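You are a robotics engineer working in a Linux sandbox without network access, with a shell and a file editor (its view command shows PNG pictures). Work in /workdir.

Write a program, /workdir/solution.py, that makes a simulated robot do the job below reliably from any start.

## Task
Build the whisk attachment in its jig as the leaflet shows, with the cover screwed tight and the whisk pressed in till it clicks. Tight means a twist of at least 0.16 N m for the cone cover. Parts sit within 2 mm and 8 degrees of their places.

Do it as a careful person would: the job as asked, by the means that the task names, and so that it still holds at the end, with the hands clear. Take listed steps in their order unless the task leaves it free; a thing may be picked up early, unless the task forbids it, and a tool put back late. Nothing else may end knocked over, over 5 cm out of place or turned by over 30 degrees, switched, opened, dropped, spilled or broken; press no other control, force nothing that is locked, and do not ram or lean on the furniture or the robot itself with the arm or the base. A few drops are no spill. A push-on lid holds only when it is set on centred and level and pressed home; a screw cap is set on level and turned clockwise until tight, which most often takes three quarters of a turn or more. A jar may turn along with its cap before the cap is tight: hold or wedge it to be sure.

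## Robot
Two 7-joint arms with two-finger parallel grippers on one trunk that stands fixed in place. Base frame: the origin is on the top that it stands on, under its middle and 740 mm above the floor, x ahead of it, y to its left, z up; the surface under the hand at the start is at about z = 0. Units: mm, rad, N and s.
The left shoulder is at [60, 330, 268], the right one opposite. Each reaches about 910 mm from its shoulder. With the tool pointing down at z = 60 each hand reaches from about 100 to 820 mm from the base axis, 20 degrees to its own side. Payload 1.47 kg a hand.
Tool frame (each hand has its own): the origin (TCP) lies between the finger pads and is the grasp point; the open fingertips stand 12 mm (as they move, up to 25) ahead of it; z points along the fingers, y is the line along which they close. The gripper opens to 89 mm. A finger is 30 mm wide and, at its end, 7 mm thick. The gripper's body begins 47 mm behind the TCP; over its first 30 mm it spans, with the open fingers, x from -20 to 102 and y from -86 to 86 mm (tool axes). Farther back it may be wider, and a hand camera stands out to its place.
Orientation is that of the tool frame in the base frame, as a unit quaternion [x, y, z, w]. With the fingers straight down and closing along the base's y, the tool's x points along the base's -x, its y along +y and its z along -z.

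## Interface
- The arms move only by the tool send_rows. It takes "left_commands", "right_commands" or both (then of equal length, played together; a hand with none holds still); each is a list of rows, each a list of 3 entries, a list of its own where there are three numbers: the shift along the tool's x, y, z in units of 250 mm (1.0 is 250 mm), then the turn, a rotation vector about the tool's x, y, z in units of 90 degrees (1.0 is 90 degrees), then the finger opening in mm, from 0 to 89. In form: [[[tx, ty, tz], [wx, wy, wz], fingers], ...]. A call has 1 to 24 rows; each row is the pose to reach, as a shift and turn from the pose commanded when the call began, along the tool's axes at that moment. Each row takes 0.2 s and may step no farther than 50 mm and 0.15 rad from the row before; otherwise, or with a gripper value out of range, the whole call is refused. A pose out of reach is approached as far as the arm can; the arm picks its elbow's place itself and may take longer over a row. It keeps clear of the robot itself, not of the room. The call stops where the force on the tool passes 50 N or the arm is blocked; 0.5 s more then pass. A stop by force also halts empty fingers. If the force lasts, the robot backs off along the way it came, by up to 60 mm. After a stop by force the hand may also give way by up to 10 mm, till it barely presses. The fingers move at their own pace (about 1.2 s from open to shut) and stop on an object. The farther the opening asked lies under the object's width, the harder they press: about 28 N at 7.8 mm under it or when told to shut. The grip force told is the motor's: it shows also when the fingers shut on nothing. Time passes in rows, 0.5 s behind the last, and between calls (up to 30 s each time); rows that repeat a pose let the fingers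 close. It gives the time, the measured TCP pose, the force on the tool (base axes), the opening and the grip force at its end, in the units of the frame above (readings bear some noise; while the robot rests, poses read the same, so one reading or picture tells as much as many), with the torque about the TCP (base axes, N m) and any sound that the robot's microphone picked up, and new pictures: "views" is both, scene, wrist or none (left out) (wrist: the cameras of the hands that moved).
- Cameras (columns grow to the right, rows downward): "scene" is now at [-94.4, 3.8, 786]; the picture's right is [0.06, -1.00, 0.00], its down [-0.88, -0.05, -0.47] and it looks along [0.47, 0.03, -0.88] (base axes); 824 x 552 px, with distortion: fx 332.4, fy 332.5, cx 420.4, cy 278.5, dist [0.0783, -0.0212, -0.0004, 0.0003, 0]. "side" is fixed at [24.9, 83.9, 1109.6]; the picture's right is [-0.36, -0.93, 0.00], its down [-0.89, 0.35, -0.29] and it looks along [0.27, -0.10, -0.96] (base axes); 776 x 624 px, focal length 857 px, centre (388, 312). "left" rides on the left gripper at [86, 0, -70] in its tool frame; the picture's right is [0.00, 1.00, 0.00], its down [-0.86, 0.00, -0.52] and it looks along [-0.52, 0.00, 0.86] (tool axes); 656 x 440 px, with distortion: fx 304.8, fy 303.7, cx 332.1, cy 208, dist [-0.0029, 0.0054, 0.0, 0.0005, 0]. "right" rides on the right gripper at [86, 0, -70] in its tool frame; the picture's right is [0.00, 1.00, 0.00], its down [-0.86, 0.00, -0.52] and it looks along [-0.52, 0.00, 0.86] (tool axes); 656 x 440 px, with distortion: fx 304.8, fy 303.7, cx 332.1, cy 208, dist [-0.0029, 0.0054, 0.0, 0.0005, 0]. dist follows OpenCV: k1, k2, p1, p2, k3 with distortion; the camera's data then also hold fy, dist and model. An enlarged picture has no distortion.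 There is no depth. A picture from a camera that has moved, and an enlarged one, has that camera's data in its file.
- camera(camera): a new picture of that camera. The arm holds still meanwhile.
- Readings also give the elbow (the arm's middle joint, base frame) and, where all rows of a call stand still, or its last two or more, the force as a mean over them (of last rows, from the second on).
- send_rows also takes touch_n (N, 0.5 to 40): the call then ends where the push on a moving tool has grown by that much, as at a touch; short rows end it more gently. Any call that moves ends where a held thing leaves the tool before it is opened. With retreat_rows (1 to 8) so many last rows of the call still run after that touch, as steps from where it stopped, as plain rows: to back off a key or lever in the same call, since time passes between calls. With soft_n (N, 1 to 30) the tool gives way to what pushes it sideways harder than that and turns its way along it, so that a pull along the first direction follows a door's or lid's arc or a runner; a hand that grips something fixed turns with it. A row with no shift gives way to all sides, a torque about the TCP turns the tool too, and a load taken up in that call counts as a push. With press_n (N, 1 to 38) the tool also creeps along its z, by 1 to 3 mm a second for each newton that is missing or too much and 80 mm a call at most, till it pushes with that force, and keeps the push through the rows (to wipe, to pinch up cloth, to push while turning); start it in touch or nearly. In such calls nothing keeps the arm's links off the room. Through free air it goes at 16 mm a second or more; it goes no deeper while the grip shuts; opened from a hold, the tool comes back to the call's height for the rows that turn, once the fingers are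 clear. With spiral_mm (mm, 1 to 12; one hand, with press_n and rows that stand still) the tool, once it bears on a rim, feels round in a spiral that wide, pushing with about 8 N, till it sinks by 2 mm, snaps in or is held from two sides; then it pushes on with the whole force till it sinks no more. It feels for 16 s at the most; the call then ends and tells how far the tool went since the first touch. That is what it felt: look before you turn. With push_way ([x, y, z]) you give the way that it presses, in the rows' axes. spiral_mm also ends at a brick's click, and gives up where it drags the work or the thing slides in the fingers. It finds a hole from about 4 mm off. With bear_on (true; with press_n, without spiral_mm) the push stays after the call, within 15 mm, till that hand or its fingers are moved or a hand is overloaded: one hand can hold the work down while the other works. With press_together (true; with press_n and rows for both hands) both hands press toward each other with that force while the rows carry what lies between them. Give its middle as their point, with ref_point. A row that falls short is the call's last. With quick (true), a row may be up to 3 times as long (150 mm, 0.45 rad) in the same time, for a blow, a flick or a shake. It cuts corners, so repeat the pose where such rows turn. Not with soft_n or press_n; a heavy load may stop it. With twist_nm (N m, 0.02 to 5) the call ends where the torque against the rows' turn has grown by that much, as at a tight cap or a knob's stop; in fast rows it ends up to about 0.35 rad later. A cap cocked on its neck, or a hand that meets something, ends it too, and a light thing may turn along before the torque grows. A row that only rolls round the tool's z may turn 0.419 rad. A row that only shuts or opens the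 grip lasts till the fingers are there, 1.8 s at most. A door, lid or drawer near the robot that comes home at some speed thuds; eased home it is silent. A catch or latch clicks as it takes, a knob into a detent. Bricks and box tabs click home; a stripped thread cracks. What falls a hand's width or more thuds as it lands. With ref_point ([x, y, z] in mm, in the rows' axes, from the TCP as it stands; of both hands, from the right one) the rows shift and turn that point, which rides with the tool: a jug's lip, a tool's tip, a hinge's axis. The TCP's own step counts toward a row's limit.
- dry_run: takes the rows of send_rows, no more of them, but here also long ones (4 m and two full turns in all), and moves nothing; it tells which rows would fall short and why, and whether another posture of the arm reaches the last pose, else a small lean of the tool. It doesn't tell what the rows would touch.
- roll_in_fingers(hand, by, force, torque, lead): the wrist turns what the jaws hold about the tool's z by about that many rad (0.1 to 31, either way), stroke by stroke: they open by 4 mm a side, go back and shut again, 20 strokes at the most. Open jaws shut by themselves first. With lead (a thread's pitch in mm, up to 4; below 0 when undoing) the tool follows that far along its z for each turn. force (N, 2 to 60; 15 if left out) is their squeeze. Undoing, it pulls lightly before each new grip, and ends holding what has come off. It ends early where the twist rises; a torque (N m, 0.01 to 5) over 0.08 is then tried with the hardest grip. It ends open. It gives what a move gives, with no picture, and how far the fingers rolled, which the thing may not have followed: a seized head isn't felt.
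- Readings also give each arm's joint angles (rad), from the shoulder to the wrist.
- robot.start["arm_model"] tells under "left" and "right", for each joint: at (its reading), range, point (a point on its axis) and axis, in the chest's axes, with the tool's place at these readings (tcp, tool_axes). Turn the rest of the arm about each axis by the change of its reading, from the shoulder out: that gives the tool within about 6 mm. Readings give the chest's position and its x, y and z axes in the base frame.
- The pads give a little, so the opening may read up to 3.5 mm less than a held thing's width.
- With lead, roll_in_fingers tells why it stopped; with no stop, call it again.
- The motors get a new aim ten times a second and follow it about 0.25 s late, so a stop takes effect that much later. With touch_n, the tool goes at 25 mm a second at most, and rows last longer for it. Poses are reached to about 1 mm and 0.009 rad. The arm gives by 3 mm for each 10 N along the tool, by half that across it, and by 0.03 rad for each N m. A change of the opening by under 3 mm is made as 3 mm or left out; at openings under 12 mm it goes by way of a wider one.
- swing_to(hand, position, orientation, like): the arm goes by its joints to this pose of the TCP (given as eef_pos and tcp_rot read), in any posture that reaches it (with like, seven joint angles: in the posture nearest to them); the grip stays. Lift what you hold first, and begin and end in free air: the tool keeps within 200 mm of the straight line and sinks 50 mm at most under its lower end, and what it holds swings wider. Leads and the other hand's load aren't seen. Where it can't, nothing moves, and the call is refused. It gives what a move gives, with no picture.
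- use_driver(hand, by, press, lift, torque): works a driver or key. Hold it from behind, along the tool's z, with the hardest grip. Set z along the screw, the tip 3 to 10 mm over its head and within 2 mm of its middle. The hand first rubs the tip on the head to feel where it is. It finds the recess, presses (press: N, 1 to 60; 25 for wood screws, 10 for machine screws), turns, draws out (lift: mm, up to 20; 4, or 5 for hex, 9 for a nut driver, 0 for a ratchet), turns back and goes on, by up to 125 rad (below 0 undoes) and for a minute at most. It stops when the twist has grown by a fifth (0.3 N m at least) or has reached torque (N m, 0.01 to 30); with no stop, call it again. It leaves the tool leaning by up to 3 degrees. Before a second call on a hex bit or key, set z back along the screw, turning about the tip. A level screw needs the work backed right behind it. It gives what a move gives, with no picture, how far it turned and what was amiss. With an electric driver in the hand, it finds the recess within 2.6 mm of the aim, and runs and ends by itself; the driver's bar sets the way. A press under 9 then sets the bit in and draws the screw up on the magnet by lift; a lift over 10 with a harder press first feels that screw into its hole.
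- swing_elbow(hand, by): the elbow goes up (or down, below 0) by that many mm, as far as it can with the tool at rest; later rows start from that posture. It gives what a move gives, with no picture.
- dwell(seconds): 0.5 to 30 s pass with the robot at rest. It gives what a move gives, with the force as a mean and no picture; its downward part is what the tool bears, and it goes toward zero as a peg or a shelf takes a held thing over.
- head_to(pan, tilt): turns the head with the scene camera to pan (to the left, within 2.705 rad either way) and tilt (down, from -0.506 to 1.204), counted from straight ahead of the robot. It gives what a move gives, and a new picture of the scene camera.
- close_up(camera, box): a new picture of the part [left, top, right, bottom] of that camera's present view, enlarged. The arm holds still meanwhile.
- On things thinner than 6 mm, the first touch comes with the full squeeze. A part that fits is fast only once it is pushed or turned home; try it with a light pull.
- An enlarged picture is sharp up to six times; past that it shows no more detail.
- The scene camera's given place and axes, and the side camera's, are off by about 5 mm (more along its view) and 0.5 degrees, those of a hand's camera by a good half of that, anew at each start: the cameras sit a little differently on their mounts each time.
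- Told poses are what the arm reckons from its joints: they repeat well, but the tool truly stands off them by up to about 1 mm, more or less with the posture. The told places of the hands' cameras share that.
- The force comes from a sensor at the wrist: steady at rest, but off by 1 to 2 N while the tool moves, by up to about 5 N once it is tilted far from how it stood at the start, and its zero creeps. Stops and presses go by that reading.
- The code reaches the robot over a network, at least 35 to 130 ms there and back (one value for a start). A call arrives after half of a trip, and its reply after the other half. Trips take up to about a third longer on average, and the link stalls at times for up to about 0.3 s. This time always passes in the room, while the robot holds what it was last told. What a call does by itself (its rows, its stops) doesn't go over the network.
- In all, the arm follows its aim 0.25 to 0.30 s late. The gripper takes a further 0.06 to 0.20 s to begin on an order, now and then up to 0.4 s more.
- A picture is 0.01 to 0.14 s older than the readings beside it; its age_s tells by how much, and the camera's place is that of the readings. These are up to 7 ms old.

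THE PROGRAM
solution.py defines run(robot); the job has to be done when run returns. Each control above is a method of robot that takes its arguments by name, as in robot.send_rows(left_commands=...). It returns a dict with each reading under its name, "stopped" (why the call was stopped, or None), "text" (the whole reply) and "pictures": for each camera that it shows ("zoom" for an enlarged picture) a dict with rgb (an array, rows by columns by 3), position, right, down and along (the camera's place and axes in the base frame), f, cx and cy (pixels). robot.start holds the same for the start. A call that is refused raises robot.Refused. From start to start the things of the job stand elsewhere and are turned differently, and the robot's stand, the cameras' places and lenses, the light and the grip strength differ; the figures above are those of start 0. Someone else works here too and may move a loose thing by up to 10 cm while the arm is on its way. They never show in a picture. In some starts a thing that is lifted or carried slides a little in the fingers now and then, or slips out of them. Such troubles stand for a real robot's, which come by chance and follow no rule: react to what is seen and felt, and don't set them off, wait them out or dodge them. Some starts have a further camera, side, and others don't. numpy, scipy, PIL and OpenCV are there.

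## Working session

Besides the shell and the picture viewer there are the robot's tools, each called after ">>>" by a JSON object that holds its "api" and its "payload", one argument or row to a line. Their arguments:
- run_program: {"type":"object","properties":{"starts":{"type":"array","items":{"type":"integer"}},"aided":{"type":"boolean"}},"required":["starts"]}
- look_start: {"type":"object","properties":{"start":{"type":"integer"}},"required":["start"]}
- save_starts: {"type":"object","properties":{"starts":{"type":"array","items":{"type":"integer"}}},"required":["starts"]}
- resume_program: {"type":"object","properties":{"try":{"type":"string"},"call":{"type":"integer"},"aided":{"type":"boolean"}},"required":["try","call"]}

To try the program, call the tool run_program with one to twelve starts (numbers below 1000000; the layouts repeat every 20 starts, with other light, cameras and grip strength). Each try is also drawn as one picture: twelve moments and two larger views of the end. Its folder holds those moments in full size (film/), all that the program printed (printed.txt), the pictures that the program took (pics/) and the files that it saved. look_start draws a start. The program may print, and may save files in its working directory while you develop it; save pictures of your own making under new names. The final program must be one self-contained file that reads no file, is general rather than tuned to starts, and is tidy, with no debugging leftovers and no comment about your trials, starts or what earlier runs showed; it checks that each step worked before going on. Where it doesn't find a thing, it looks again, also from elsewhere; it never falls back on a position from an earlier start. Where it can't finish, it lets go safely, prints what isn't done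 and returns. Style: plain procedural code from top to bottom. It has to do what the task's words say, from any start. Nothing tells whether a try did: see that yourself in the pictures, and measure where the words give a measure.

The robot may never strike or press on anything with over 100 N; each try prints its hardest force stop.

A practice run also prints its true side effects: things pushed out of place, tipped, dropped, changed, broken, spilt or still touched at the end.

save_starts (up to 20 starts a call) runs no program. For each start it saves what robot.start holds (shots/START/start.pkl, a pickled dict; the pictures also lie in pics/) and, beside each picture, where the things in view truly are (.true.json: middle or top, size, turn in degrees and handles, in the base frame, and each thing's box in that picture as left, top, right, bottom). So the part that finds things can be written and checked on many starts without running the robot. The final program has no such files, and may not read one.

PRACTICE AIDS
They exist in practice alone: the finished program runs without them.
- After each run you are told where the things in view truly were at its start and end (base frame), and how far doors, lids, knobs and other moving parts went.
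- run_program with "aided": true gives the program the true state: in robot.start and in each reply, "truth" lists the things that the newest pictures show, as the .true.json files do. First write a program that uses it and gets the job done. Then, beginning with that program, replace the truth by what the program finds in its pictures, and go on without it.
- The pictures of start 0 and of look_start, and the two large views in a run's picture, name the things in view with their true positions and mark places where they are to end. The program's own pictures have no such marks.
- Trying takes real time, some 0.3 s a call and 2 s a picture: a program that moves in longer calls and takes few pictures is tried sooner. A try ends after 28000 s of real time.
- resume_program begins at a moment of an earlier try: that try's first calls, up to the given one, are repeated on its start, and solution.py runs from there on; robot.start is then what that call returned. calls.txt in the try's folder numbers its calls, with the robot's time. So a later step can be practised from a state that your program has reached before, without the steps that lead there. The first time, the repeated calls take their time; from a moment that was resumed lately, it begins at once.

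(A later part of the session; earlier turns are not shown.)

```bash
cd /workdir; cat dev/src/30_motion.py dev/src/40_room.py
```

```text
# ---------------------------------------------------------------- moving

SIDE = {"left": 1, "right": -1}
OTHER = {"left": "right", "right": "left"}
SHOULDER = {hand: np.array([60.0, 330.0 * side]) for hand, side in SIDE.items()}
WRIST_BACK = 247.0
CAMERA_SPOT = np.array([86.0, 0.0, -70.0])
OPEN, SHUT = 89.0, 0.0

# What the program knows: the last readings; for each hand its commanded pose and opening, its camera's error,
# the jig as it sees it and what it holds; the loose things on the bench; the parts fitted so far.
state = {}


class Trouble(Exception):
    """A step went wrong and may be tried again."""


def tool_axes(pose):
    c, s = np.cos(pose[4]), np.sin(pose[4])
    return spin(pose[3]) @ np.array([[-c, 0, -s], [0, 1, 0], [s, 0, -c]])


def tip_reach(opening):
    """How far the fingertips stand ahead of the TCP."""
    return np.sqrt(55 ** 2 - (opening / 2 - 9) ** 2) - 29.8


def reading(hand, name):
    return np.array(state["readings"][f"{hand}_{name}"], float)


def measured_frame(hand):
    return reading(hand, "eef_pos"), Rotation.from_quat(reading(hand, "tcp_rot")).as_matrix()


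def here(hand):
    """The hand's measured pose, its yaw counted on past whole turns."""
    position, axes = measured_frame(hand)
    yaw = state[hand]["yaw"] + wrap(np.arctan2(-axes[0, 1], axes[1, 1]) - state[hand]["yaw"])
    return np.r_[position, yaw, np.arctan2(axes[2, 0], -axes[2, 2])]


def rows_for(hand, poses, opening):
    (position, axes), rows, last = measured_frame(hand), [], np.zeros(3)
    for pose in poses:
        turn = Rotation.from_matrix(axes.T @ tool_axes(pose)).as_rotvec()
        last = turn * (1 - TURN / np.linalg.norm(turn)) if np.linalg.norm(turn - last) > np.pi else turn
        rows.append([((pose[:3] - position) @ axes / 250).tolist(), (last / QUARTER).tolist(), float(opening)])
    return rows


def send(robot, hand, rows, **options):
    """Plays the rows and gives why they were stopped, if they were.  Watches over what the hand holds."""
    before = reading(hand, "eef_pos")
    state["readings"] = robot.send_rows(**{f"{hand}_commands": rows}, **options)
    state[hand].update(opening=rows[-1][2], yaw=here(hand)[3])
    stopped, held, width = state["readings"]["stopped"], state[hand]["held"], reading(hand, "width")
    if held and ("left the tool" in (stopped or "") or width < 1.5):
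        way = reading(hand, "eef_pos") - before
        state["last had"][held["name"]] = before + way * max(0.5, 1 - 60 / (np.linalg.norm(way) + 1))
        state[hand]["held"] = None
        raise Trouble(f"the {held['name']} slipped out of the fingers")
    if held and width < held["width"] - 4:
        held.update(width=width, pose=(held["pose"][0] - 15 * UP @ measured_frame(hand)[1], held["pose"][1]))
        raise Trouble(f"the {held['name']} slid in the fingers")
    return stopped


def path(start, goals, step):
    poses = []
    for goal in goals:
        change = np.array(goal, float) - start
        count = int(np.ceil(max(np.linalg.norm(change[:3]) / step, np.hypot(change[3], change[4]) / 0.135, 1)))
        poses += [start + change * (k + 1) / count for k in range(count)]
        start = poses[-1]
    return poses


def move(robot, hand, goals, opening=None, step=42.0, rest=0, **options):
    """Goes through the goals in straight lines and rests for some rows.  Gives why it was stopped, if it was."""
    opening = state[hand]["opening"] if opening is None else opening
    poses = path(here(hand), goals, step)
    poses += poses[-1:] * rest
    for first in range(0, len(poses), 22):
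        stopped = send(robot, hand, rows_for(hand, poses[first:first + 22], opening), **options)
        if stopped:
            return stopped
    return None


def roll(robot, hand, angle, rate, opening, **options):
    """Turns the hand clockwise about its own axis, rate rad a row.  Gives why it was stopped, if it was."""
    count = int(np.ceil(abs(angle) / rate))
    state[hand]["yaw"] = here(hand)[3] - angle / 2
    turns = np.linspace(0, angle / QUARTER, count + 1)[1:]
    return send(robot, hand, [[[0, 0, 0], [0, 0, turn], float(opening)] for turn in turns.tolist()], **options)


def raised(pose, by):
    return pose + [0, 0, by, 0, 0]


def still(opening, count=2):
    return [[[0, 0, 0], [0, 0, 0], float(opening)]] * count


def azimuth(hand, point):
    return bearing_of(point[:2] - SHOULDER[hand])


def easy_yaw(hand, point):
    return azimuth(hand, point) + SIDE[hand] * np.radians(75)


def nearer_hand(point):
    return "left" if point[1] > 0 else "right"


def wrist_yaws(hand, point, yaw, period):
    """The yaws, equal to yaw but for whole periods, that the wrist allows over the point."""
    middle = azimuth(hand, point) + SIDE[hand] * np.radians(168)
    yaws = middle + wrap(yaw - middle, period) + period * np.arange(-40, 41)
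    return yaws[np.abs(yaws - middle) <= np.radians(158)]


def hand_view(robot, hand, point, half):
    """An enlarged picture from the hand's camera of the space half mm round the point."""
    arm = state[hand]
    pose = here(hand)
    axes = tool_axes(pose)
    eye = pose[:3] + axes @ CAMERA_SPOT
    nominal = dict(eye=eye, axes=axes @ [[0, -0.855, -0.518], [1, 0, 0], [0, -0.518, 0.855]], **arm["lens"])
    nominal = remounted(nominal, arm["mount"])
    size = arm["size"] * np.clip(2 * half * pixels_per_mm(nominal, point) / arm["size"][1], 1 / 5.5, 1)
    corner = np.clip(project(nominal, point) - size / 2, 0, arm["size"] - size)
    picture = robot.close_up(camera=hand, box=np.r_[corner, corner + size].tolist())["pictures"]["zoom"]
    view = remounted(make_view(picture, eye), arm["mount"])
    gap, tip = reading(hand, "width") / 2, tip_reach(reading(hand, "width"))
    view["fingers"] = []
    for side in (-1, 1):
        corners = np.array([(x, side * y, z) for x in (-16, 16)
                            for y, z in ((gap, tip + 1), (gap + 9, tip + 1), (gap, -30), (gap + 25, -30))])
        hull = cv2.convexHull(project(view, pose[:3] + corners @ axes.T).astype(np.float32))
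        view["fingers"].append((hull, pose[:3] + side * gap * axes[:, 1], side * axes[:, 1]))
    return view


# ---------------------------------------------------------------- keeping clear of things

# Joint angles for the parked hand: with the elbow out of the head camera's view, and ready for work.
FOLDED = [0.9, -1.0, -0.75, 2.2, -0.65, 1.75, -1.6]
READY = [-0.45, -0.62, 0, 2.33, 0, 1.43, -2.29]
BODY_POINTS = np.array([(x, y, -47) for x in (-20, 0, 20) for y in np.linspace(-66, 66, 11)]
                       + [(x, y, -47) for x in np.linspace(36, 102, 6) for y in np.linspace(-36, 36, 7)]
                       + [(42 * np.cos(a), 64 * np.sin(a), z) for a in np.arange(16) * TURN / 16
                          for z in (-77, -165, -260)])


def discs(name, pose):
    """Rows of (x, y, radius, top): upright cylinders that together hold the thing."""
    slant, bottom, rows = np.sin(tilt(pose[1])), 0.0, []
    for radius, top in PARTS[name]["bulk"]:
        for height in np.linspace(bottom, top, 2 + int((top - bottom) * slant / 8)):
            point = along(pose, height)
            rows.append([point[0], point[1], radius, point[2] + radius * slant])
        bottom = top
    return np.array(rows)


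def slab(pose, length, width, top):
    spots = np.array([(x, y, 0) for x in np.linspace(-1, 1, int(length / 12)) * (length / 2 - 7)
                      for y in np.linspace(-1, 1, int(width / 12)) * (width / 2 - 7)]) @ pose[1].T + pose[0]
    return np.c_[spots[:, :2], np.tile([9, top], (len(spots), 1))]


def jig_discs(jig):
    nuts = [[*(jig[0] + jig[1] @ [37 * x, 51 * y, 0])[:2], 6, PLATE_TOP + 4] for x in (-1, 1) for y in (-1, 1)]
    return np.vstack([slab(jig, 95, 123, PLATE_TOP), [[*jig[0][:2], 37, PLATE_TOP + 8]], nuts])


def obstacles(but=None):
    """Everything on the bench as discs, but for the given thing."""
    things = [thing for thing in state["loose"] + state["fitted"] if thing is not but]
    return np.vstack([state["furniture"]] + [discs(thing["name"], thing["pose"]) for thing in things])


def tall_furniture():
    return state["furniture"][state["furniture"][:, 3] > 60]


def floor_at(spot, blocks):
    """The point on the bench, or on top of the discs that stand there, at this spot."""
    return np.r_[spot[:2], blocks[gaps(spot[None], blocks)[0] < 0, 3].max(initial=0)]


def stack_top():
    return max([PLATE_TOP + 8] + [discs(thing["name"], thing["pose"])[:, 3].max() for thing in state["fitted"]])


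def finger_points(opening):
    gap, tip = opening / 2, tip_reach(opening)
    return np.array([(x, side * (gap + out), tip - back) for x in np.linspace(-15, 15, 5) for side in (-1, 1)
                     for out, back in ((0, 0), (7, 0), (13, 10), (14, 25), (15, 42), (25, 52), (36, 62))])


def hand_points(pose, opening, held=None):
    """Points on the outside of the hand at this pose, and of what it holds."""
    points = [finger_points(opening), BODY_POINTS]
    if held:
        (position, rotation), bottom = held["pose"], 0.0
        for radius, top in PARTS[held["name"]]["bulk"]:
            angles = np.linspace(0, TURN, int(8 + radius / 2), endpoint=False)
            for r, z in ((radius, bottom), (radius, (bottom + top) / 2), (radius, top), (radius / 2, bottom)):
                points.append(arc(r, z, angles)[:, :3] @ rotation.T + position)
            bottom = top
    return np.vstack(points) @ tool_axes(pose).T + pose[:3]


def gaps(points, blocks):
    """Level distances from each point to each disc."""
    return np.hypot(points[:, :1] - blocks[:, 0], points[:, 1:2] - blocks[:, 1]) - blocks[:, 2]


def apart(some, others):
    """The least level distance between two sets of discs."""
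    return (gaps(some, others) - some[:, 2:3]).min(initial=999)


def clearance(points, blocks):
    """The least level distance from the points to a disc that reaches up to them."""
    return np.where(points[:, 2:] < blocks[:, 3] + 1, gaps(points, blocks), 99).min(initial=99)


def lift_needed(points, blocks, margin):
    """How far the points must rise to pass over the bench and all discs within margin of them."""
    return np.where(gaps(points, blocks) < margin, blocks[:, 3] - points[:, 2:], -999).max(initial=-points[:, 2].min())


def lifted_clear(hand, pose, opening, by):
    """The pose, raised if need be till the hand and what it holds are so far over the things near them."""
    return raised(pose, max(0, lift_needed(hand_points(pose, opening, state[hand]["held"]), obstacles(), 10) + by))


def wrist_spot(pose):
    return pose[:2] - WRIST_BACK * tool_axes(pose)[:2, 2]


def trunk_room(points):
    """The least level distance from the points to the robot's mast and the feet of its arms."""
    return gaps(points, np.array([[0, 0, 30], *([*base, 63] for base in SHOULDER.values())])).min()


def arm_room(hand, pose):
    """Roughly how far (mm) the pose lies inside what the arm can do; below 0 it is outside."""
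    wrist = wrist_spot(pose)
    stretch = np.linalg.norm(wrist - SHOULDER[hand])
    return min(stretch - 195, 725 - stretch - 0.6 * max(pose[2] - 100, 0), np.linalg.norm(wrist) - 75,
               np.linalg.norm(wrist - SHOULDER[OTHER[hand]]) - 135, trunk_room(hand_points(pose, 40)))


def route(hand, goal, step, delay=0.0):
    """Poses from here to the goal, with the wrist on a curve round the shoulder.  The hand does its turning with the
    fingers down, and begins it after the share delay of the way (below 0: ends it that much early)."""
    ends = (here(hand), goal)
    radii = [np.linalg.norm(wrist_spot(pose) - SHOULDER[hand]) for pose in ends]
    angles = [azimuth(hand, wrist_spot(pose)) for pose in ends]
    turns = np.array([[pose[3] - angle, pose[4]] for pose, angle in zip(ends, angles)])
    if np.ptp(turns[:, 0]) > 0.5:
        turns = np.array([turns[0], turns[0] * [1, 0], turns[1] * [1, 0], turns[1]])
    turned = np.r_[0, np.linalg.norm(np.diff(turns, axis=0), axis=1).cumsum()]
    length = np.hypot(np.ptp(radii), max(radii) * np.ptp(angles))
    count = int(max(length / step, turned[-1] / 0.125 / (1 - abs(delay)))) + 1
    progress = (np.linspace(0, 1, count + 1) - max(delay, 0)) / (1 - abs(delay)) * turned[-1]
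    radii, angles, poses = (np.linspace(*pair, count + 1) for pair in (radii, angles, ends))
    poses[:, 3], poses[:, 4] = np.interp(progress, turned, turns[:, 0]) + angles, np.interp(progress, turned, turns[:, 1])
    for pose, radius, angle in zip(poses, radii, angles):
        pose[:2] += SHOULDER[hand] + radius * spin(angle)[:2, 0] - wrist_spot(pose)
    return poses


def travel(robot, hand, goal, opening=None, rest=2):
    """Takes the hand to the goal over whatever stands between: high and brisk when empty, low when it carries."""
    held, blocks = state[hand]["held"], obstacles()
    width = reading(hand, "width") if held else max(reading(hand, "width"), opening or 0)
    poses = max((route(hand, goal, 30 if held else 40, delay) for delay in (0, 0.5, -0.5)),
                key=lambda poses: min(20, *(trunk_room(hand_points(pose, width, held)) for pose in poses)))
    floor = np.array([pose[2] + lift_needed(hand_points(pose, width, held), blocks, 14) for pose in poses])
    floor = floor + 12 if held else np.maximum(floor + 25, 105)
    floor = np.array([floor[max(k - 1, 0):k + 2].max() for k in range(len(floor))])
    steps = np.arange(len(poses))
    lowest = np.maximum(poses[0, 2] - 14 * steps, goal[2] - 22 * steps[::-1]) if held else poses[:, 2]
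    poses[:, 2] = np.maximum(floor, lowest)
    stopped = move(robot, hand, [*poses, goal], opening, rest=rest, step=46)
    if stopped:
        raise Trouble(stopped)
    if np.abs((here(hand) - goal) * [1, 1, 1, 100, 100]).max() > 1.5:
        move(robot, hand, [goal], rest=rest)
    if np.abs((here(hand) - goal) * [1, 1, 1, 100, 100]).max() > 4:
        state[hand]["out of reach"].append(goal)
        raise Trouble("the arm didn't get to its place")


def in_reach(robot, hand, goal, opening):
    """Asks the robot whether the arm gets to the goal and the space over it, unless that is plain."""
    if any(np.abs((goal - pose) * [1, 1, 0, 50, 50]).max() < 4 for pose in state[hand]["out of reach"]):
        return False
    if arm_room(hand, goal) > 70 and abs(goal[4]) < 0.1:
        return True
    poses = route(hand, raised(goal, 70), 60)
    poses = [*poses[np.unique(np.linspace(1, len(poses) - 1, 16).astype(int))], raised(goal, 35), goal]
    short = "short" in robot.dry_run(**{f"{hand}_commands": rows_for(hand, poses, opening)})["text"]
    state[hand]["out of reach"] += [goal] * short
    return not short


def swing(robot, hand, pose, posture):
    """Takes the hand to the pose with the arm's joints as near to the posture as can be."""
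    turn = Rotation.from_matrix(tool_axes(pose)).as_quat().tolist()
    state["readings"] = robot.swing_to(hand=hand, position=pose[:3].tolist(), orientation=turn, like=list(posture))


def park(robot, hand, posture=None):
    """Takes the empty hand up and aside and, if one is given, the arm into that posture."""
    goal = np.array([330, 460 * SIDE[hand], 320, 1.3 * SIDE[hand], 0])
    if np.linalg.norm(here(hand)[:3] - goal[:3]) > 20:
        travel(robot, hand, goal, rest=0)
    if posture and np.abs(reading(hand, "joint angles") - posture)[:3].max() > 0.3:
        swing(robot, hand, goal, posture)
```

```bash
cd /workdir; cat dev/src/50_find.py
```

```text
# ---------------------------------------------------------------- finding things

MAP_CORNER = np.array([-40.0, -700.0])
PROPPED = QUARTER - 0.33


def wide_view(robot, camera, whole, focal):
    """One large, sharp picture of what the camera faces, joined from six enlarged ones."""
    axes = np.stack([whole["right"], whole["down"], whole["along"]], 1)
    lens = np.array([[focal, 0, 1100], [0, focal, 500], [0, 0, 1.0]])
    canvas = np.zeros((1000, 2200, 3), np.uint8)
    for middle in [(x, y) for x in (0, -756, 756) for y in (-249, 249)]:
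        corners = [whole["cx"], whole["cy"]] + whole["f"] / focal * (middle + np.outer([-1, 1], [406, 273]))
        box = np.clip(corners, 0, whole["rgb"].shape[1::-1]).ravel().tolist()
        tile = robot.close_up(camera=camera, box=box)["pictures"]["zoom"]
        rays = np.linalg.inv([[tile["f"], 0, tile["cx"] - 0.5], [0, tile["f"], tile["cy"] - 0.5], [0, 0, 1]])
        warp = lens @ axes.T @ np.stack([tile["right"], tile["down"], tile["along"]], 1) @ rays
        piece = cv2.warpPerspective(tile["rgb"], warp, canvas.shape[1::-1], borderMode=cv2.BORDER_REPLICATE)
        inside = cv2.warpPerspective(np.ones(tile["rgb"].shape[:2], np.uint8), warp, canvas.shape[1::-1]) > 0
        shared = inside & (canvas.min(2) > 30) & (canvas.max(2) < 170)
        gain = np.median(canvas[shared] / (piece[shared] + 0.1), 0) if shared.sum() > 500 else 1
        fresh = inside & (canvas.max(2) == 0)
        canvas[fresh] = np.clip(piece[fresh] * gain, 1, 255)
    return make_view(dict(whole, rgb=canvas, f=focal, fy=focal, cx=1100.5, cy=500.5))


def bench_map(view):
    """The picture laid flat on the bench, a millimetre to the pixel, as the log of each colour over the bench's,
    and where it shows anything.  Rows count x and columns y from MAP_CORNER."""
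    x, y = np.mgrid[:840, :1400] + MAP_CORNER[:, None, None]
    pixels = project(view, np.dstack([x, y, np.full(x.shape, 3.0)]))
    shown = within(view, pixels)
    flat = np.log(sample(cv2.blur(view["rgb"], (2, 2)), pixels + 0.5).astype(np.float32) + 6)
    view["bench"] = np.median(flat[shown & (x > 80) & (x < 560) & (np.abs(y) < 420)], 0)
    return (flat - view["bench"]) * shown[..., None], np.uint8(shown)


def map_cells(points):
    return np.int32(np.round(np.asarray(points)[:, :2] - MAP_CORNER))[:, ::-1]


def disc_kernel(size):
    return cv2.getStructuringElement(cv2.MORPH_ELLIPSE, (size, size))


def quartered(image):
    return cv2.resize(image, None, fx=0.25, fy=0.25, interpolation=cv2.INTER_AREA)


def whiteness(flat):
    return np.clip((flat.mean(2) - 0.22) / 0.15, 0, 1) * (np.ptp(flat, axis=2) < 0.3)


def best_rectangle(mask, depth, width):
    """(score, level pose) of the rectangle that the mask fills most while it leaves the band round it empty."""
    small, found = quartered(mask), []
    x, y = 4.0 * np.mgrid[-30:31, -30:31]
    for turn in np.radians(np.r_[-87:91:3]):
        beyond = np.maximum(np.abs(x * np.cos(turn) + y * np.sin(turn)) - depth / 2,
                            np.abs(y * np.cos(turn) - x * np.sin(turn)) - width / 2)
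        inner, band = beyond < 0, (beyond >= 0) & (beyond < 20)
        scores = cv2.filter2D(small, -1, inner / inner.sum() - band / band.sum(), borderType=cv2.BORDER_CONSTANT)
        _, score, _, (column, row) = cv2.minMaxLoc(scores)
        found.append((score, (np.r_[MAP_CORNER + 4 * np.array([row, column]) + 1.5, 0], spin(turn))))
    return max(found, key=first)


def cover_up(mask, view, pose, depth, width, height):
    """Blanks the place in the map that a box standing at the pose takes up."""
    corners = np.array([(x * depth / 2, y * width / 2, z) for x in (-1, 1) for y in (-1, 1) for z in (0, height)])
    corners = on_plane(view, project(view, corners @ pose[1].T + np.r_[pose[0][:2], 0]), 3)
    cv2.fillConvexPoly(mask, cv2.convexHull(map_cells(corners)), 0)


def find_jig(view):
    """The jig is a white plate with a blue ring."""
    flat, _ = bench_map(view)
    blue = np.clip((flat[..., 2] - flat[..., 0] - 0.4) / 0.2, 0, 1)
    near_blue = cv2.dilate(cv2.blur(blue, (9, 9)), np.ones((91, 91)))
    _, pose = best_rectangle(np.maximum(whiteness(flat), blue) * near_blue, 99, 125)
    tries = [match(view, "jig", (pose[0] + [-3, 0, PLATE_TOP], pose[1] @ spin(turn)), 12)
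             for turn in np.linspace(-0.07, 0.07, 7)]
    pose, share = fit(view, "jig", max(tries, key=first)[1])
    if share < 0.4:
        raise Trouble("the jig isn't in sight")
    return pose


def leaflet_discs(view, outline):
    """The leaflet leans back from its foot, the side of its outline that faces the camera most, to the bench's wall."""
    corners = cv2.approxPolyDP(cv2.convexHull(outline), 12, True)[:, 0, ::-1] + MAP_CORNER
    sides = []
    for a, b in zip(corners, np.roll(corners, 1, 0)):
        inward = (b - a)[::-1] * [1, -1]
        inward = inward * np.sign(inward @ (corners.mean(0) - a))
        sides.append((inward @ (a - view["eye"][:2]), (a + b) / 2, bearing_of(inward)))
    _, foot, turn = max(sides, key=first)
    depth, aside = ((outline[:, 0, ::-1] + MAP_CORNER - foot) @ spin(turn)[:2, :2]).T
    middle = (aside[depth < 18].min() + aside[depth < 18].max()) / 2
    blocks = np.array([(x, middle + y, 9, min(2 * x + 12, 270))
                       for x in range(2, 200, 12) for y in np.linspace(-206, 206, 36)]
                      + [(300, middle + y, 120, 100) for y in range(-780, 781, 60)])
    return np.c_[blocks[:, :2] @ spin(turn)[:2, :2].T + foot, blocks[:, 2:]]


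def find_furniture(view, jig):
    """The discs that stand for the jig, the whisk holder and the leaflet; the map; where in it parts may show."""
    flat, free = bench_map(view)
    white, blocks = whiteness(flat), [jig_discs(jig)]
    cover_up(free, view, jig, 101, 129, PLATE_TOP)
    cover_up(free, view, jig, 62, 62, stack_top())
    cover_up(free, view, (np.array([34, 0, 0]), np.eye(3)), 148, 72, 0)
    cover_up(free, view, (np.zeros(3), np.eye(3)), 90, 120, 0)
    score, holder = best_rectangle(white * free, 68, 132)
    if score > 0.6:
        holder = (on_plane(view, project(view, holder[0]), 6) * [1, 1, 0], holder[1])
        blocks.append(slab(holder, 64, 134, 17))
        cover_up(free, view, holder, 68, 138, 16)
    solid = cv2.morphologyEx(np.uint8(white * free > 0.5), cv2.MORPH_CLOSE, np.ones((7, 7)))
    cv2.drawContours(solid, cv2.findContours(solid, cv2.RETR_EXTERNAL, cv2.CHAIN_APPROX_SIMPLE)[0], -1, 1, -1)
    solid = cv2.morphologyEx(solid, cv2.MORPH_OPEN, disc_kernel(31))
    for outline in cv2.findContours(solid, cv2.RETR_EXTERNAL, cv2.CHAIN_APPROX_SIMPLE)[0]:
        if cv2.contourArea(outline) > 20000:
            cv2.drawContours(free, [outline], -1, 0, -1)
            cv2.drawContours(free, [outline], -1, 0, 9)
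            if outline[:, 0, 1].max() + MAP_CORNER[0] > 500:
                blocks.append(leaflet_discs(view, outline))
    return np.vstack(blocks), flat, free


def blots(flat, free):
    """(middle, half its extent) of each patch of the map that stands out from the bench.  Thin shadows and broad
    areas don't count, and long patches come in pieces."""
    ground = np.uint8(np.clip(quartered(flat * free[..., None]) * 100 + 128, 0, 255))
    odd = flat - cv2.resize(cv2.medianBlur(ground, 31), flat.shape[1::-1]) / 100 + 1.28
    dark = cv2.morphologyEx(np.uint8(odd.mean(2) < -0.27) * free, cv2.MORPH_OPEN, disc_kernel(5))
    vivid = np.uint8((odd.mean(2) > 0.27) | (np.ptp(odd, axis=2) > 0.25)) * free
    odd = cv2.morphologyEx(dark | cv2.morphologyEx(vivid, cv2.MORPH_OPEN, np.ones((2, 2))), cv2.MORPH_CLOSE, disc_kernel(7))
    odd = cv2.morphologyEx(odd, cv2.MORPH_TOPHAT, np.ones((111, 111)))
    count, labels, stats, _ = cv2.connectedComponentsWithStats(odd)
    pieces = [np.float32(np.argwhere(labels[top:top + height, left:left + width] == label) + [top, left] + MAP_CORNER)
              for label, (left, top, width, height, area) in enumerate(stats) if label and area > 40]
    found = []
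    while pieces:
        points = pieces.pop()
        middle, half = cv2.minEnclosingCircle(points)
        if half > 52:
            beyond = (points - middle) @ np.linalg.svd(points - middle, full_matrices=False)[2][0] > 0
            pieces += [points[beyond], points[~beyond]]
        elif len(points) > 40 and middle[0] > 15 and np.linalg.norm(middle) < 800:
            found.append((np.r_[middle, 3], half))
    return found


def merit_of(view, name, pose):
    """About 1 where the part truly is: by its edges, by its colour and, from afar, by the plain bench round it."""
    part, edges = PARTS[name], seen_edges(view, name, pose)
    size = pixels_per_mm(view, pose[0])
    if len(edges) < 25 or not within(view, project(view, middle_of(name, pose)), 0.7 * part["radius"] * size):
        return -1.0
    pixels = edge_normals(view, edges, pose)[0]
    hull = cv2.convexHull(np.int32(np.round(pixels)))
    left, top = np.maximum(hull.min((0, 1)) - int(5 * size), 0)
    right, bottom = hull.max((0, 1)) + int(5 * size)
    shades = np.log(view["rgb"][top:bottom, left:right] + 6.0) - view["bench"]
    shades = np.dstack([shades.mean(2), shades[..., 0] - shades[..., 1], shades[..., 2] - shades[..., 1]])
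    outside = cv2.fillConvexPoly(np.ones(shades.shape[:2], np.uint8), hull - [left, top], 0)
    outside = cv2.distanceTransform(outside, cv2.DIST_L2, 3) / size
    inner, band = shades[outside == 0], shades[(outside > 2) & (outside < 4.5)]
    colour = np.r_[np.percentile(inner[:, 0], 75), inner[:, 1:].mean(0)]
    spread = np.r_[0.3, 0.03 + 0.15 * np.abs(part["colour"][1:]).max() * np.ones(2)]
    agreed, ways = agreement(view, name, pose)
    weights = (1 + ways @ np.array(hoop((0, 0), 1, 0))[:, :2].T) ** 2
    weakest = (agreed @ weights / (weights.sum(0) + 12)).min()
    shown = len(edges) / len(seen_edges(dict(view, solids=[], fingers=[]), name, pose))
    merit = min(agreed.mean(), weakest + 0.15) / part["usual"][not upright(pose)] * min(1, shown + 0.4)
    if "fingers" not in view:
        crowded = np.sum((band[:, 0] > 0.35) | (np.abs(band[:, 1:]).max(1) > 0.25)) / max(len(band), 1)
        merit = min(merit, 1.1) - 0.8 * crowded
    usual = np.array(part["colour"])
    if lying(pose):
        usual[1:] *= np.clip(colour[1:] @ usual[1:] / (usual[1:] @ usual[1:]), 0.35, 1.5)
    return merit - 0.03 * np.sum(((colour - usual) / spread) ** 2)


def rest_match(view, name, spot, radius, angles, fineness=3.0):
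    """(score, pose, angles) of the part resting near the spot at these angles: turn, slant and twist about its axis."""
    position, rotation = resting(name, spot, angles[0], angles[1])
    return *match(view, name, (position, rotation @ spin(angles[2])), radius, fineness), np.array(angles)


def search(view, name, spot, radius, slant):
    """(merit, pose): where within radius mm of the spot the part agrees best with the picture at about this slant."""
    period = TURN / PARTS[name]["folds"] if PARTS[name]["folds"] else 0
    twists, changes, tries = np.unique(np.arange(6) * period / 6), [], []
    starts = [[(0, slant, twist) for twist in twists]]
    if abs(slant) != QUARTER:
        turns = np.arange(0, np.pi, TURN / (8 if slant > 1 else 24))
        starts = [[(half + turn, slant, twist) for turn in turns for twist in twists[::3]] for half in (0, np.pi)]
        changes = np.diag([0.13 / np.cos(slant), 0.08, period / 4])[:2 + bool(period)]
    for group in starts:
        _, pose, angles = max((rest_match(view, name, spot, radius, angles, 1.6 if len(changes) else 3)
                               for angles in group), key=first)
        for size, change in itertools.product((1, 1, 0.5, 0.25), changes):
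            middle = np.r_[middle_of(name, pose)[:2], spot[2]]
            _, pose, angles = max((rest_match(view, name, middle, 3, angles + k * size * change, 1.6 / size ** 0.5)
                                   for k in (0, -1, 1)), key=first)
        if merit_of(view, name, pose) > 0.1:
            pose, _ = locate(view, name, pose, 2)
        tries.append((merit_of(view, name, pose), pose))
    return max(tries, key=first)


def another_gear(view, name, pose):
    """Whether a small gear at this pose would show just where a known one does, which looks the same from above."""
    others = state["fitted"] + [thing for thing in state["loose"] if thing["name"] != name]
    top = along(pose, PARTS[name]["height"])
    return PARTS[name]["folds"] == 12 and any(
        np.linalg.norm(project(view, along(thing["pose"], PARTS[thing["name"]]["height"])) - project(view, top))
        < 7 * pixels_per_mm(view, top) for thing in others if PARTS[thing["name"]]["folds"] == 12)


def search_closely(view, name, spots, radius):
    """(merit, pose) of the part near one of the spots in a hand's picture, be it standing, propped up or fallen."""
    view["bench"] = np.log(np.median(view["rgb"][:len(view["rgb"]) * 2 // 3:4, ::4], (0, 1)) + 6)
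    tries = []
    for slants in ([QUARTER], [PROPPED] + PARTS[name]["slants"]):
        tries += [search(view, name, spot, radius, slant) for spot in spots for slant in slants]
        tries = [(-1.0 if another_gear(view, name, pose) else merit, pose) for merit, pose in tries]
        if max(tries, key=first)[0] > 0.9 and all(spot[2] == 0 for spot in spots):
            return max(tries, key=first)
    for merit, pose in sorted(tries, key=first)[-3:]:
        for reach in (2.5, 1.5) if merit > 0 else ():
            pose, _ = fit(view, name, pose, rise=4, lean=0.1, reach=reach)
        if not another_gear(view, name, pose):
            tries.append((merit_of(view, name, pose) - 0.03, pose))
    return max(tries, key=first)


def lying_whisk(spot, turn, twist, blocks):
    """The pose of the whisk with its middle over spot, its balloon on the bench and its ferrule on what lies there."""
    steps, way = np.arange(0, 46, 3.0), spin(turn)[:2, 0]
    under = np.where(gaps(spot[:2] + np.outer(steps - 79.5, way), blocks) < -1, blocks[:, 3], 0).max(1)
    slant = np.min((21.5 - np.minimum(under, 17) - np.where(steps < 10, 2.5, 7)) / (125 - steps))
    position, rotation = resting("whisk", spot, turn, slant)
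    return np.r_[position[:2], 21.5 - 125 * slant], rotation @ spin(twist)


def search_whisk(view, spot, turn, blocks):
    """(merit, pose) of the whisk that lies roughly with its middle over spot and its balloon that way."""
    for radius, turns, twists in ((18, np.linspace(-0.16, 0.16, 9), 3), (7, np.linspace(-0.03, 0.03, 5), 7)):
        score, pose = max((match(view, "whisk", lying_whisk(spot, turn + more, twist, blocks), radius, 1.6)
                           for more in turns for twist in np.arange(twists) * TURN / 8 / twists), key=first)
        spot, turn = middle_of("whisk", pose), bearing_of(pose[1][:, 2])
    return score / PARTS["whisk"]["usual"], pose


def whisk_hints(view, flat, free):
    """(middle, turn) for the places of the map where most fine edges run as the whisk's wires would."""
    shown = cv2.circle(cv2.dilate(free, np.ones((41, 41))), map_cells([state["jig"][0]])[0].tolist(), 95, 1, -1)
    field = edge_field(dict(image=cv2.GaussianBlur(flat * 80, (0, 0), 0.7)), 1)[0] * shown[..., None]
    field = cv2.GaussianBlur(quartered(field), (0, 0), 0.7)
    edges, turns, scores = part_edges("whisk", np.array([-900.0, 0, 80]), True), np.arange(36) * TURN / 36, []
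    for turn in turns:
        rows, columns = (spin(turn)[:2, :2] @ [edges[:, 2] - 79.5, edges[:, 1]] / 4 + 23.5).astype(int)
        kernel = np.zeros((47, 47, 2), np.float32)
        np.add.at(kernel, (rows, columns), doubled((spin(turn)[:2, :2] @ [edges[:, 5], edges[:, 4]]).T * [1, -1]))
        scores.append(sum(cv2.filter2D(field[..., k], -1, kernel[..., k], borderType=cv2.BORDER_CONSTANT)
                          for k in (0, 1)))
    scores, hints = np.array(scores), []
    for _ in range(8):
        k, row, column = np.unravel_index(scores.argmax(), scores.shape)
        middle = np.r_[MAP_CORNER + 4 * np.array([row, column]) + 1.5, 3]
        ferrule, balloon = (on_plane(view, project(view, middle + way * spin(turns[k])[:, 0]), z)
                            for way, z in ((-45, 10), (45, 22)))
        hints.append(((ferrule + balloon) / 2, bearing_of(balloon - ferrule)))
        scores[np.arange(k - 3, k + 4) % 36, max(row - 12, 0):row + 13, max(column - 12, 0):column + 13] = 0
    return hints


def loose_ones(name):
    return [thing for thing in state["loose"] if thing["name"] == name]


def missing_parts():
    names = ORDER[len(state["fitted"]):]
    for thing in state["loose"]:
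        names.remove(thing["name"])
    return names


def vacant(own):
    """Whether these discs keep off the robot, the leaflet, the wall, the jig's middle and the loose things.
    The whisk's wires may pass over them."""
    blocks = [discs(thing["name"], thing["pose"]) for thing in state["loose"] if thing["name"] != "whisk"]
    blocks += [[[*along(thing["pose"], height)[:2], 1, 0] for height in range(10, 46, 5)]
               for thing in state["loose"] if thing["name"] == "whisk"]
    blocks += [tall_furniture(), [*state["jig"][0][:2], 30, 0]]
    return apart(own, np.vstack(blocks)) > -3 and trunk_room(own) > 2


def doubt(name, spot, radius):
    """What speaks against a place where the part was looked for in vain."""
    return 0.35 * sum(other == name and np.linalg.norm((place - spot)[:2]) < radius
                      for other, place in state["looked in vain"])


def unclaimed(view, free):
    """The free part of the map without the places where the known loose things show."""
    free = free.copy()
    for thing in state["loose"]:
        (position, rotation), edges = thing["pose"], seen_edges(view, thing["name"], thing["pose"])
        edges = edges[edges[:, 2] < 55]
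        if len(edges):
            hull = cv2.convexHull(map_cells(on_plane(view, project(view, edges[:, :3] @ rotation.T + position), 3)))
            cv2.drawContours(cv2.fillConvexPoly(free, hull, 0), [hull], -1, 0, 5)
    return free


def note_parts(view, flat, free):
    """Adds the missing parts that the picture shows to the loose things: first standing ones, then fallen ones."""
    for spot, turn in whisk_hints(view, flat, free) if "whisk" in missing_parts() else []:
        merit, pose = search_whisk(view, spot, turn, obstacles())
        if merit > 0.8:
            state["loose"].append(dict(name="whisk", pose=pose))
            break
    tries = []
    for fallen, least in ((False, 0.75), (True, 0.5)):
        spots = [(spot, half) for spot, half in blots(flat, unclaimed(view, free))
                 if half > 36 or vacant(np.array([[*spot[:2], 5, 0]]))]
        for name in sorted(set(missing_parts()) - {"whisk"}):
            part = PARTS[name]
            for spot, half in spots:
                middle = on_plane(view, project(view, spot), part["height"] / 2) * [1, 1, 0]
                for slant in ([PROPPED] + part["slants"] if fallen else [QUARTER]) * (half > 0.55 * part["radius"]):
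                    merit, pose = search(view, name, middle, max(half - part["radius"], 0) + 8, slant)
                    tries.append((merit - doubt(name, middle, half + 15), name, pose))
        for merit, name, pose in sorted(tries, key=lambda found: -found[0] - PARTS[found[1]]["radius"] / 100):
            if merit > least and name in missing_parts() and vacant(discs(name, pose) * [1, 1, 0.4 if lying(pose) else 1, 1]):
                state["loose"].append(dict(name=name, pose=pose))


def calibrate(robot, hand, jig):
    """Looks at the jig from several sides to learn how the hand's camera sits.  Gives the jig as this hand has it."""
    views, poses = [], []
    nearest = azimuth(hand, jig[0]) + SIDE[hand] * np.radians(25)
    for turn, back, height in ((0, 10, 170), (0, 30, 105), (1.1, 30, 105), (2.2, 30, 105)):
        yaw = nearest + SIDE[hand] * turn
        travel(robot, hand, np.r_[jig[0] + spin(yaw) @ [back, 0, height], yaw, 0], OPEN, rest=3)
        views.append(hand_view(robot, hand, jig[0], 78))
        pose, share = locate(views[-1], "jig", jig, 25 if not poses else 10, rise=5)
        pose, share = fit(views[-1], "jig", pose, rise=5, lean=0.01, reach=4)
        if share < 0.4:
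            raise Trouble("the jig isn't where it was seen")
        poses.append(pose)
        jig = (np.r_[pose[0][:2], PLATE_TOP], spin(heading(pose[1])))
    start = unknown = np.r_[np.zeros(6), jig[0][:2], heading(jig[1])]
    marks = []
    for view, pose in zip(views, poses):
        edges = seen_edges(view, "jig", pose)
        marks.append((view, edges[:, :3]) + snap(view, edges, pose, 2))

    def misses(trial):
        return np.concatenate([
            weight * ((project(remounted(view, trial[:6]), points @ spin(trial[8]).T + [*trial[6:8], PLATE_TOP])
                       - found) * normals).sum(1) for view, points, found, normals, weight in marks])

    for soft in (8, 4, 2, 1, 1):
        unknown = solve(misses, start, [3, 3, 3, 0.003, 0.003, 0.003, 20, 20, 0.2], unknown, soft)
    state[hand]["mount"] = state[hand]["mount"] + unknown[:6]
    return np.r_[unknown[6:8], PLATE_TOP], spin(unknown[8])


def look_closely(robot, name, centre):
    """Looks from two sides for a part that may have fallen on something near centre.  Says whether it was found."""
    hand, blocks, tries = nearer_hand(centre), obstacles(), [(0.0, None)]
    park(robot, OTHER[hand])
    for yaw in easy_yaw(hand, centre) + SIDE[hand] * np.array([0, 1.7]):
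        pose = lifted_clear(hand, np.r_[(centre + spin(yaw) @ [50, 0, 0])[:2], 150, yaw, 0], OPEN, 30)
        if arm_room(hand, pose) < 20 or max(tries, key=first)[0] > 0.9:
            continue
        travel(robot, hand, pose, OPEN, rest=3)
        for quarter in itertools.product((-37, 37), (-37, 37), [0]):
            middle = np.r_[centre[:2], 15] + quarter
            view = hand_view(robot, hand, middle, 50 + PARTS[name]["radius"])
            view["solids"] = [(thing["name"], thing["pose"]) for thing in state["fitted"]
                              if thing["name"] in ("cup", "cover")]
            spots = [floor_at(middle + shift, blocks) for shift in itertools.product((-25, 0, 25), (-25, 0, 25), [0])]
            merit, found = search_closely(view, name, [spot * [1, 1, spot[2] < 70] for spot in spots], 17)
            tries.append((merit - doubt(name, middle_of(name, found), 20), found))
    merit, found = max(tries, key=first)
    if merit > 0.6:
        state["loose"].append(dict(name=name, pose=found))
    return merit > 0.6


def look_around(robot, name):
    """Looks for a part with the hands' cameras where the head's can't see: by the mast, the arms and the jig.
    Says whether it was found."""
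    jig = state["jig"][0]
    for x, y, yaw in ((230, 60, 3.3), (jig[0] + 40, 170, 1.2), (300, 470, 3.0), (jig[0] - 40, 400, 0.6)):
        for hand, side in SIDE.items():
            park(robot, OTHER[hand])
            pose = lifted_clear(hand, np.array([x, side * y, 250, side * yaw, 0]), OPEN, 30)
            pose[3] = side * np.clip(yaw, side * azimuth(hand, pose) + 0.3, 9)
            travel(robot, hand, pose, OPEN, rest=3)
            view = wide_view(robot, hand, robot.camera(camera=hand)["pictures"][hand], 1100)
            view = remounted(view, state[hand]["mount"])
            note_parts(view, *bench_map(view))
            if loose_ones(name):
                return True
    return False


def survey(robot):
    """Looks over the bench and notes where everything is.  The first time it also measures the jig with both hands."""
    for hand in SIDE:
        park(robot, hand, FOLDED)
    pan = state["pan"]
    view = wide_view(robot, "scene", robot.head_to(pan=pan, tilt=1.09)["pictures"]["scene"], 1400)
    for hand in SIDE:
        park(robot, hand, READY)
    if state["jig"] is None:
        state["pan"] = 0.2 - 0.4 * (pan > 0)
        seen = find_jig(view)
        state["furniture"] = find_furniture(view, seen)[0]
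        for hand in SIDE:
            park(robot, OTHER[hand])
            state[hand]["jig"] = calibrate(robot, hand, seen)
        state.update(jig=state["right"]["jig"], head_error=state["right"]["jig"][0] - seen[0], pan=pan)
    view["eye"] = view["eye"] + state["head_error"] * [1, 1, 0]
    state["furniture"], flat, free = find_furniture(view, state["jig"])
    plain = cv2.medianBlur(free * np.uint8((np.abs(flat.mean(2)) < 0.4) & (np.ptp(flat, axis=2) < 0.2)), 5)
    state.update(loose=[], plain=cv2.distanceTransform(plain, cv2.DIST_L2, 3))
    note_parts(view, flat, free)
    state.update(surveyed=True, untouched=True)
```

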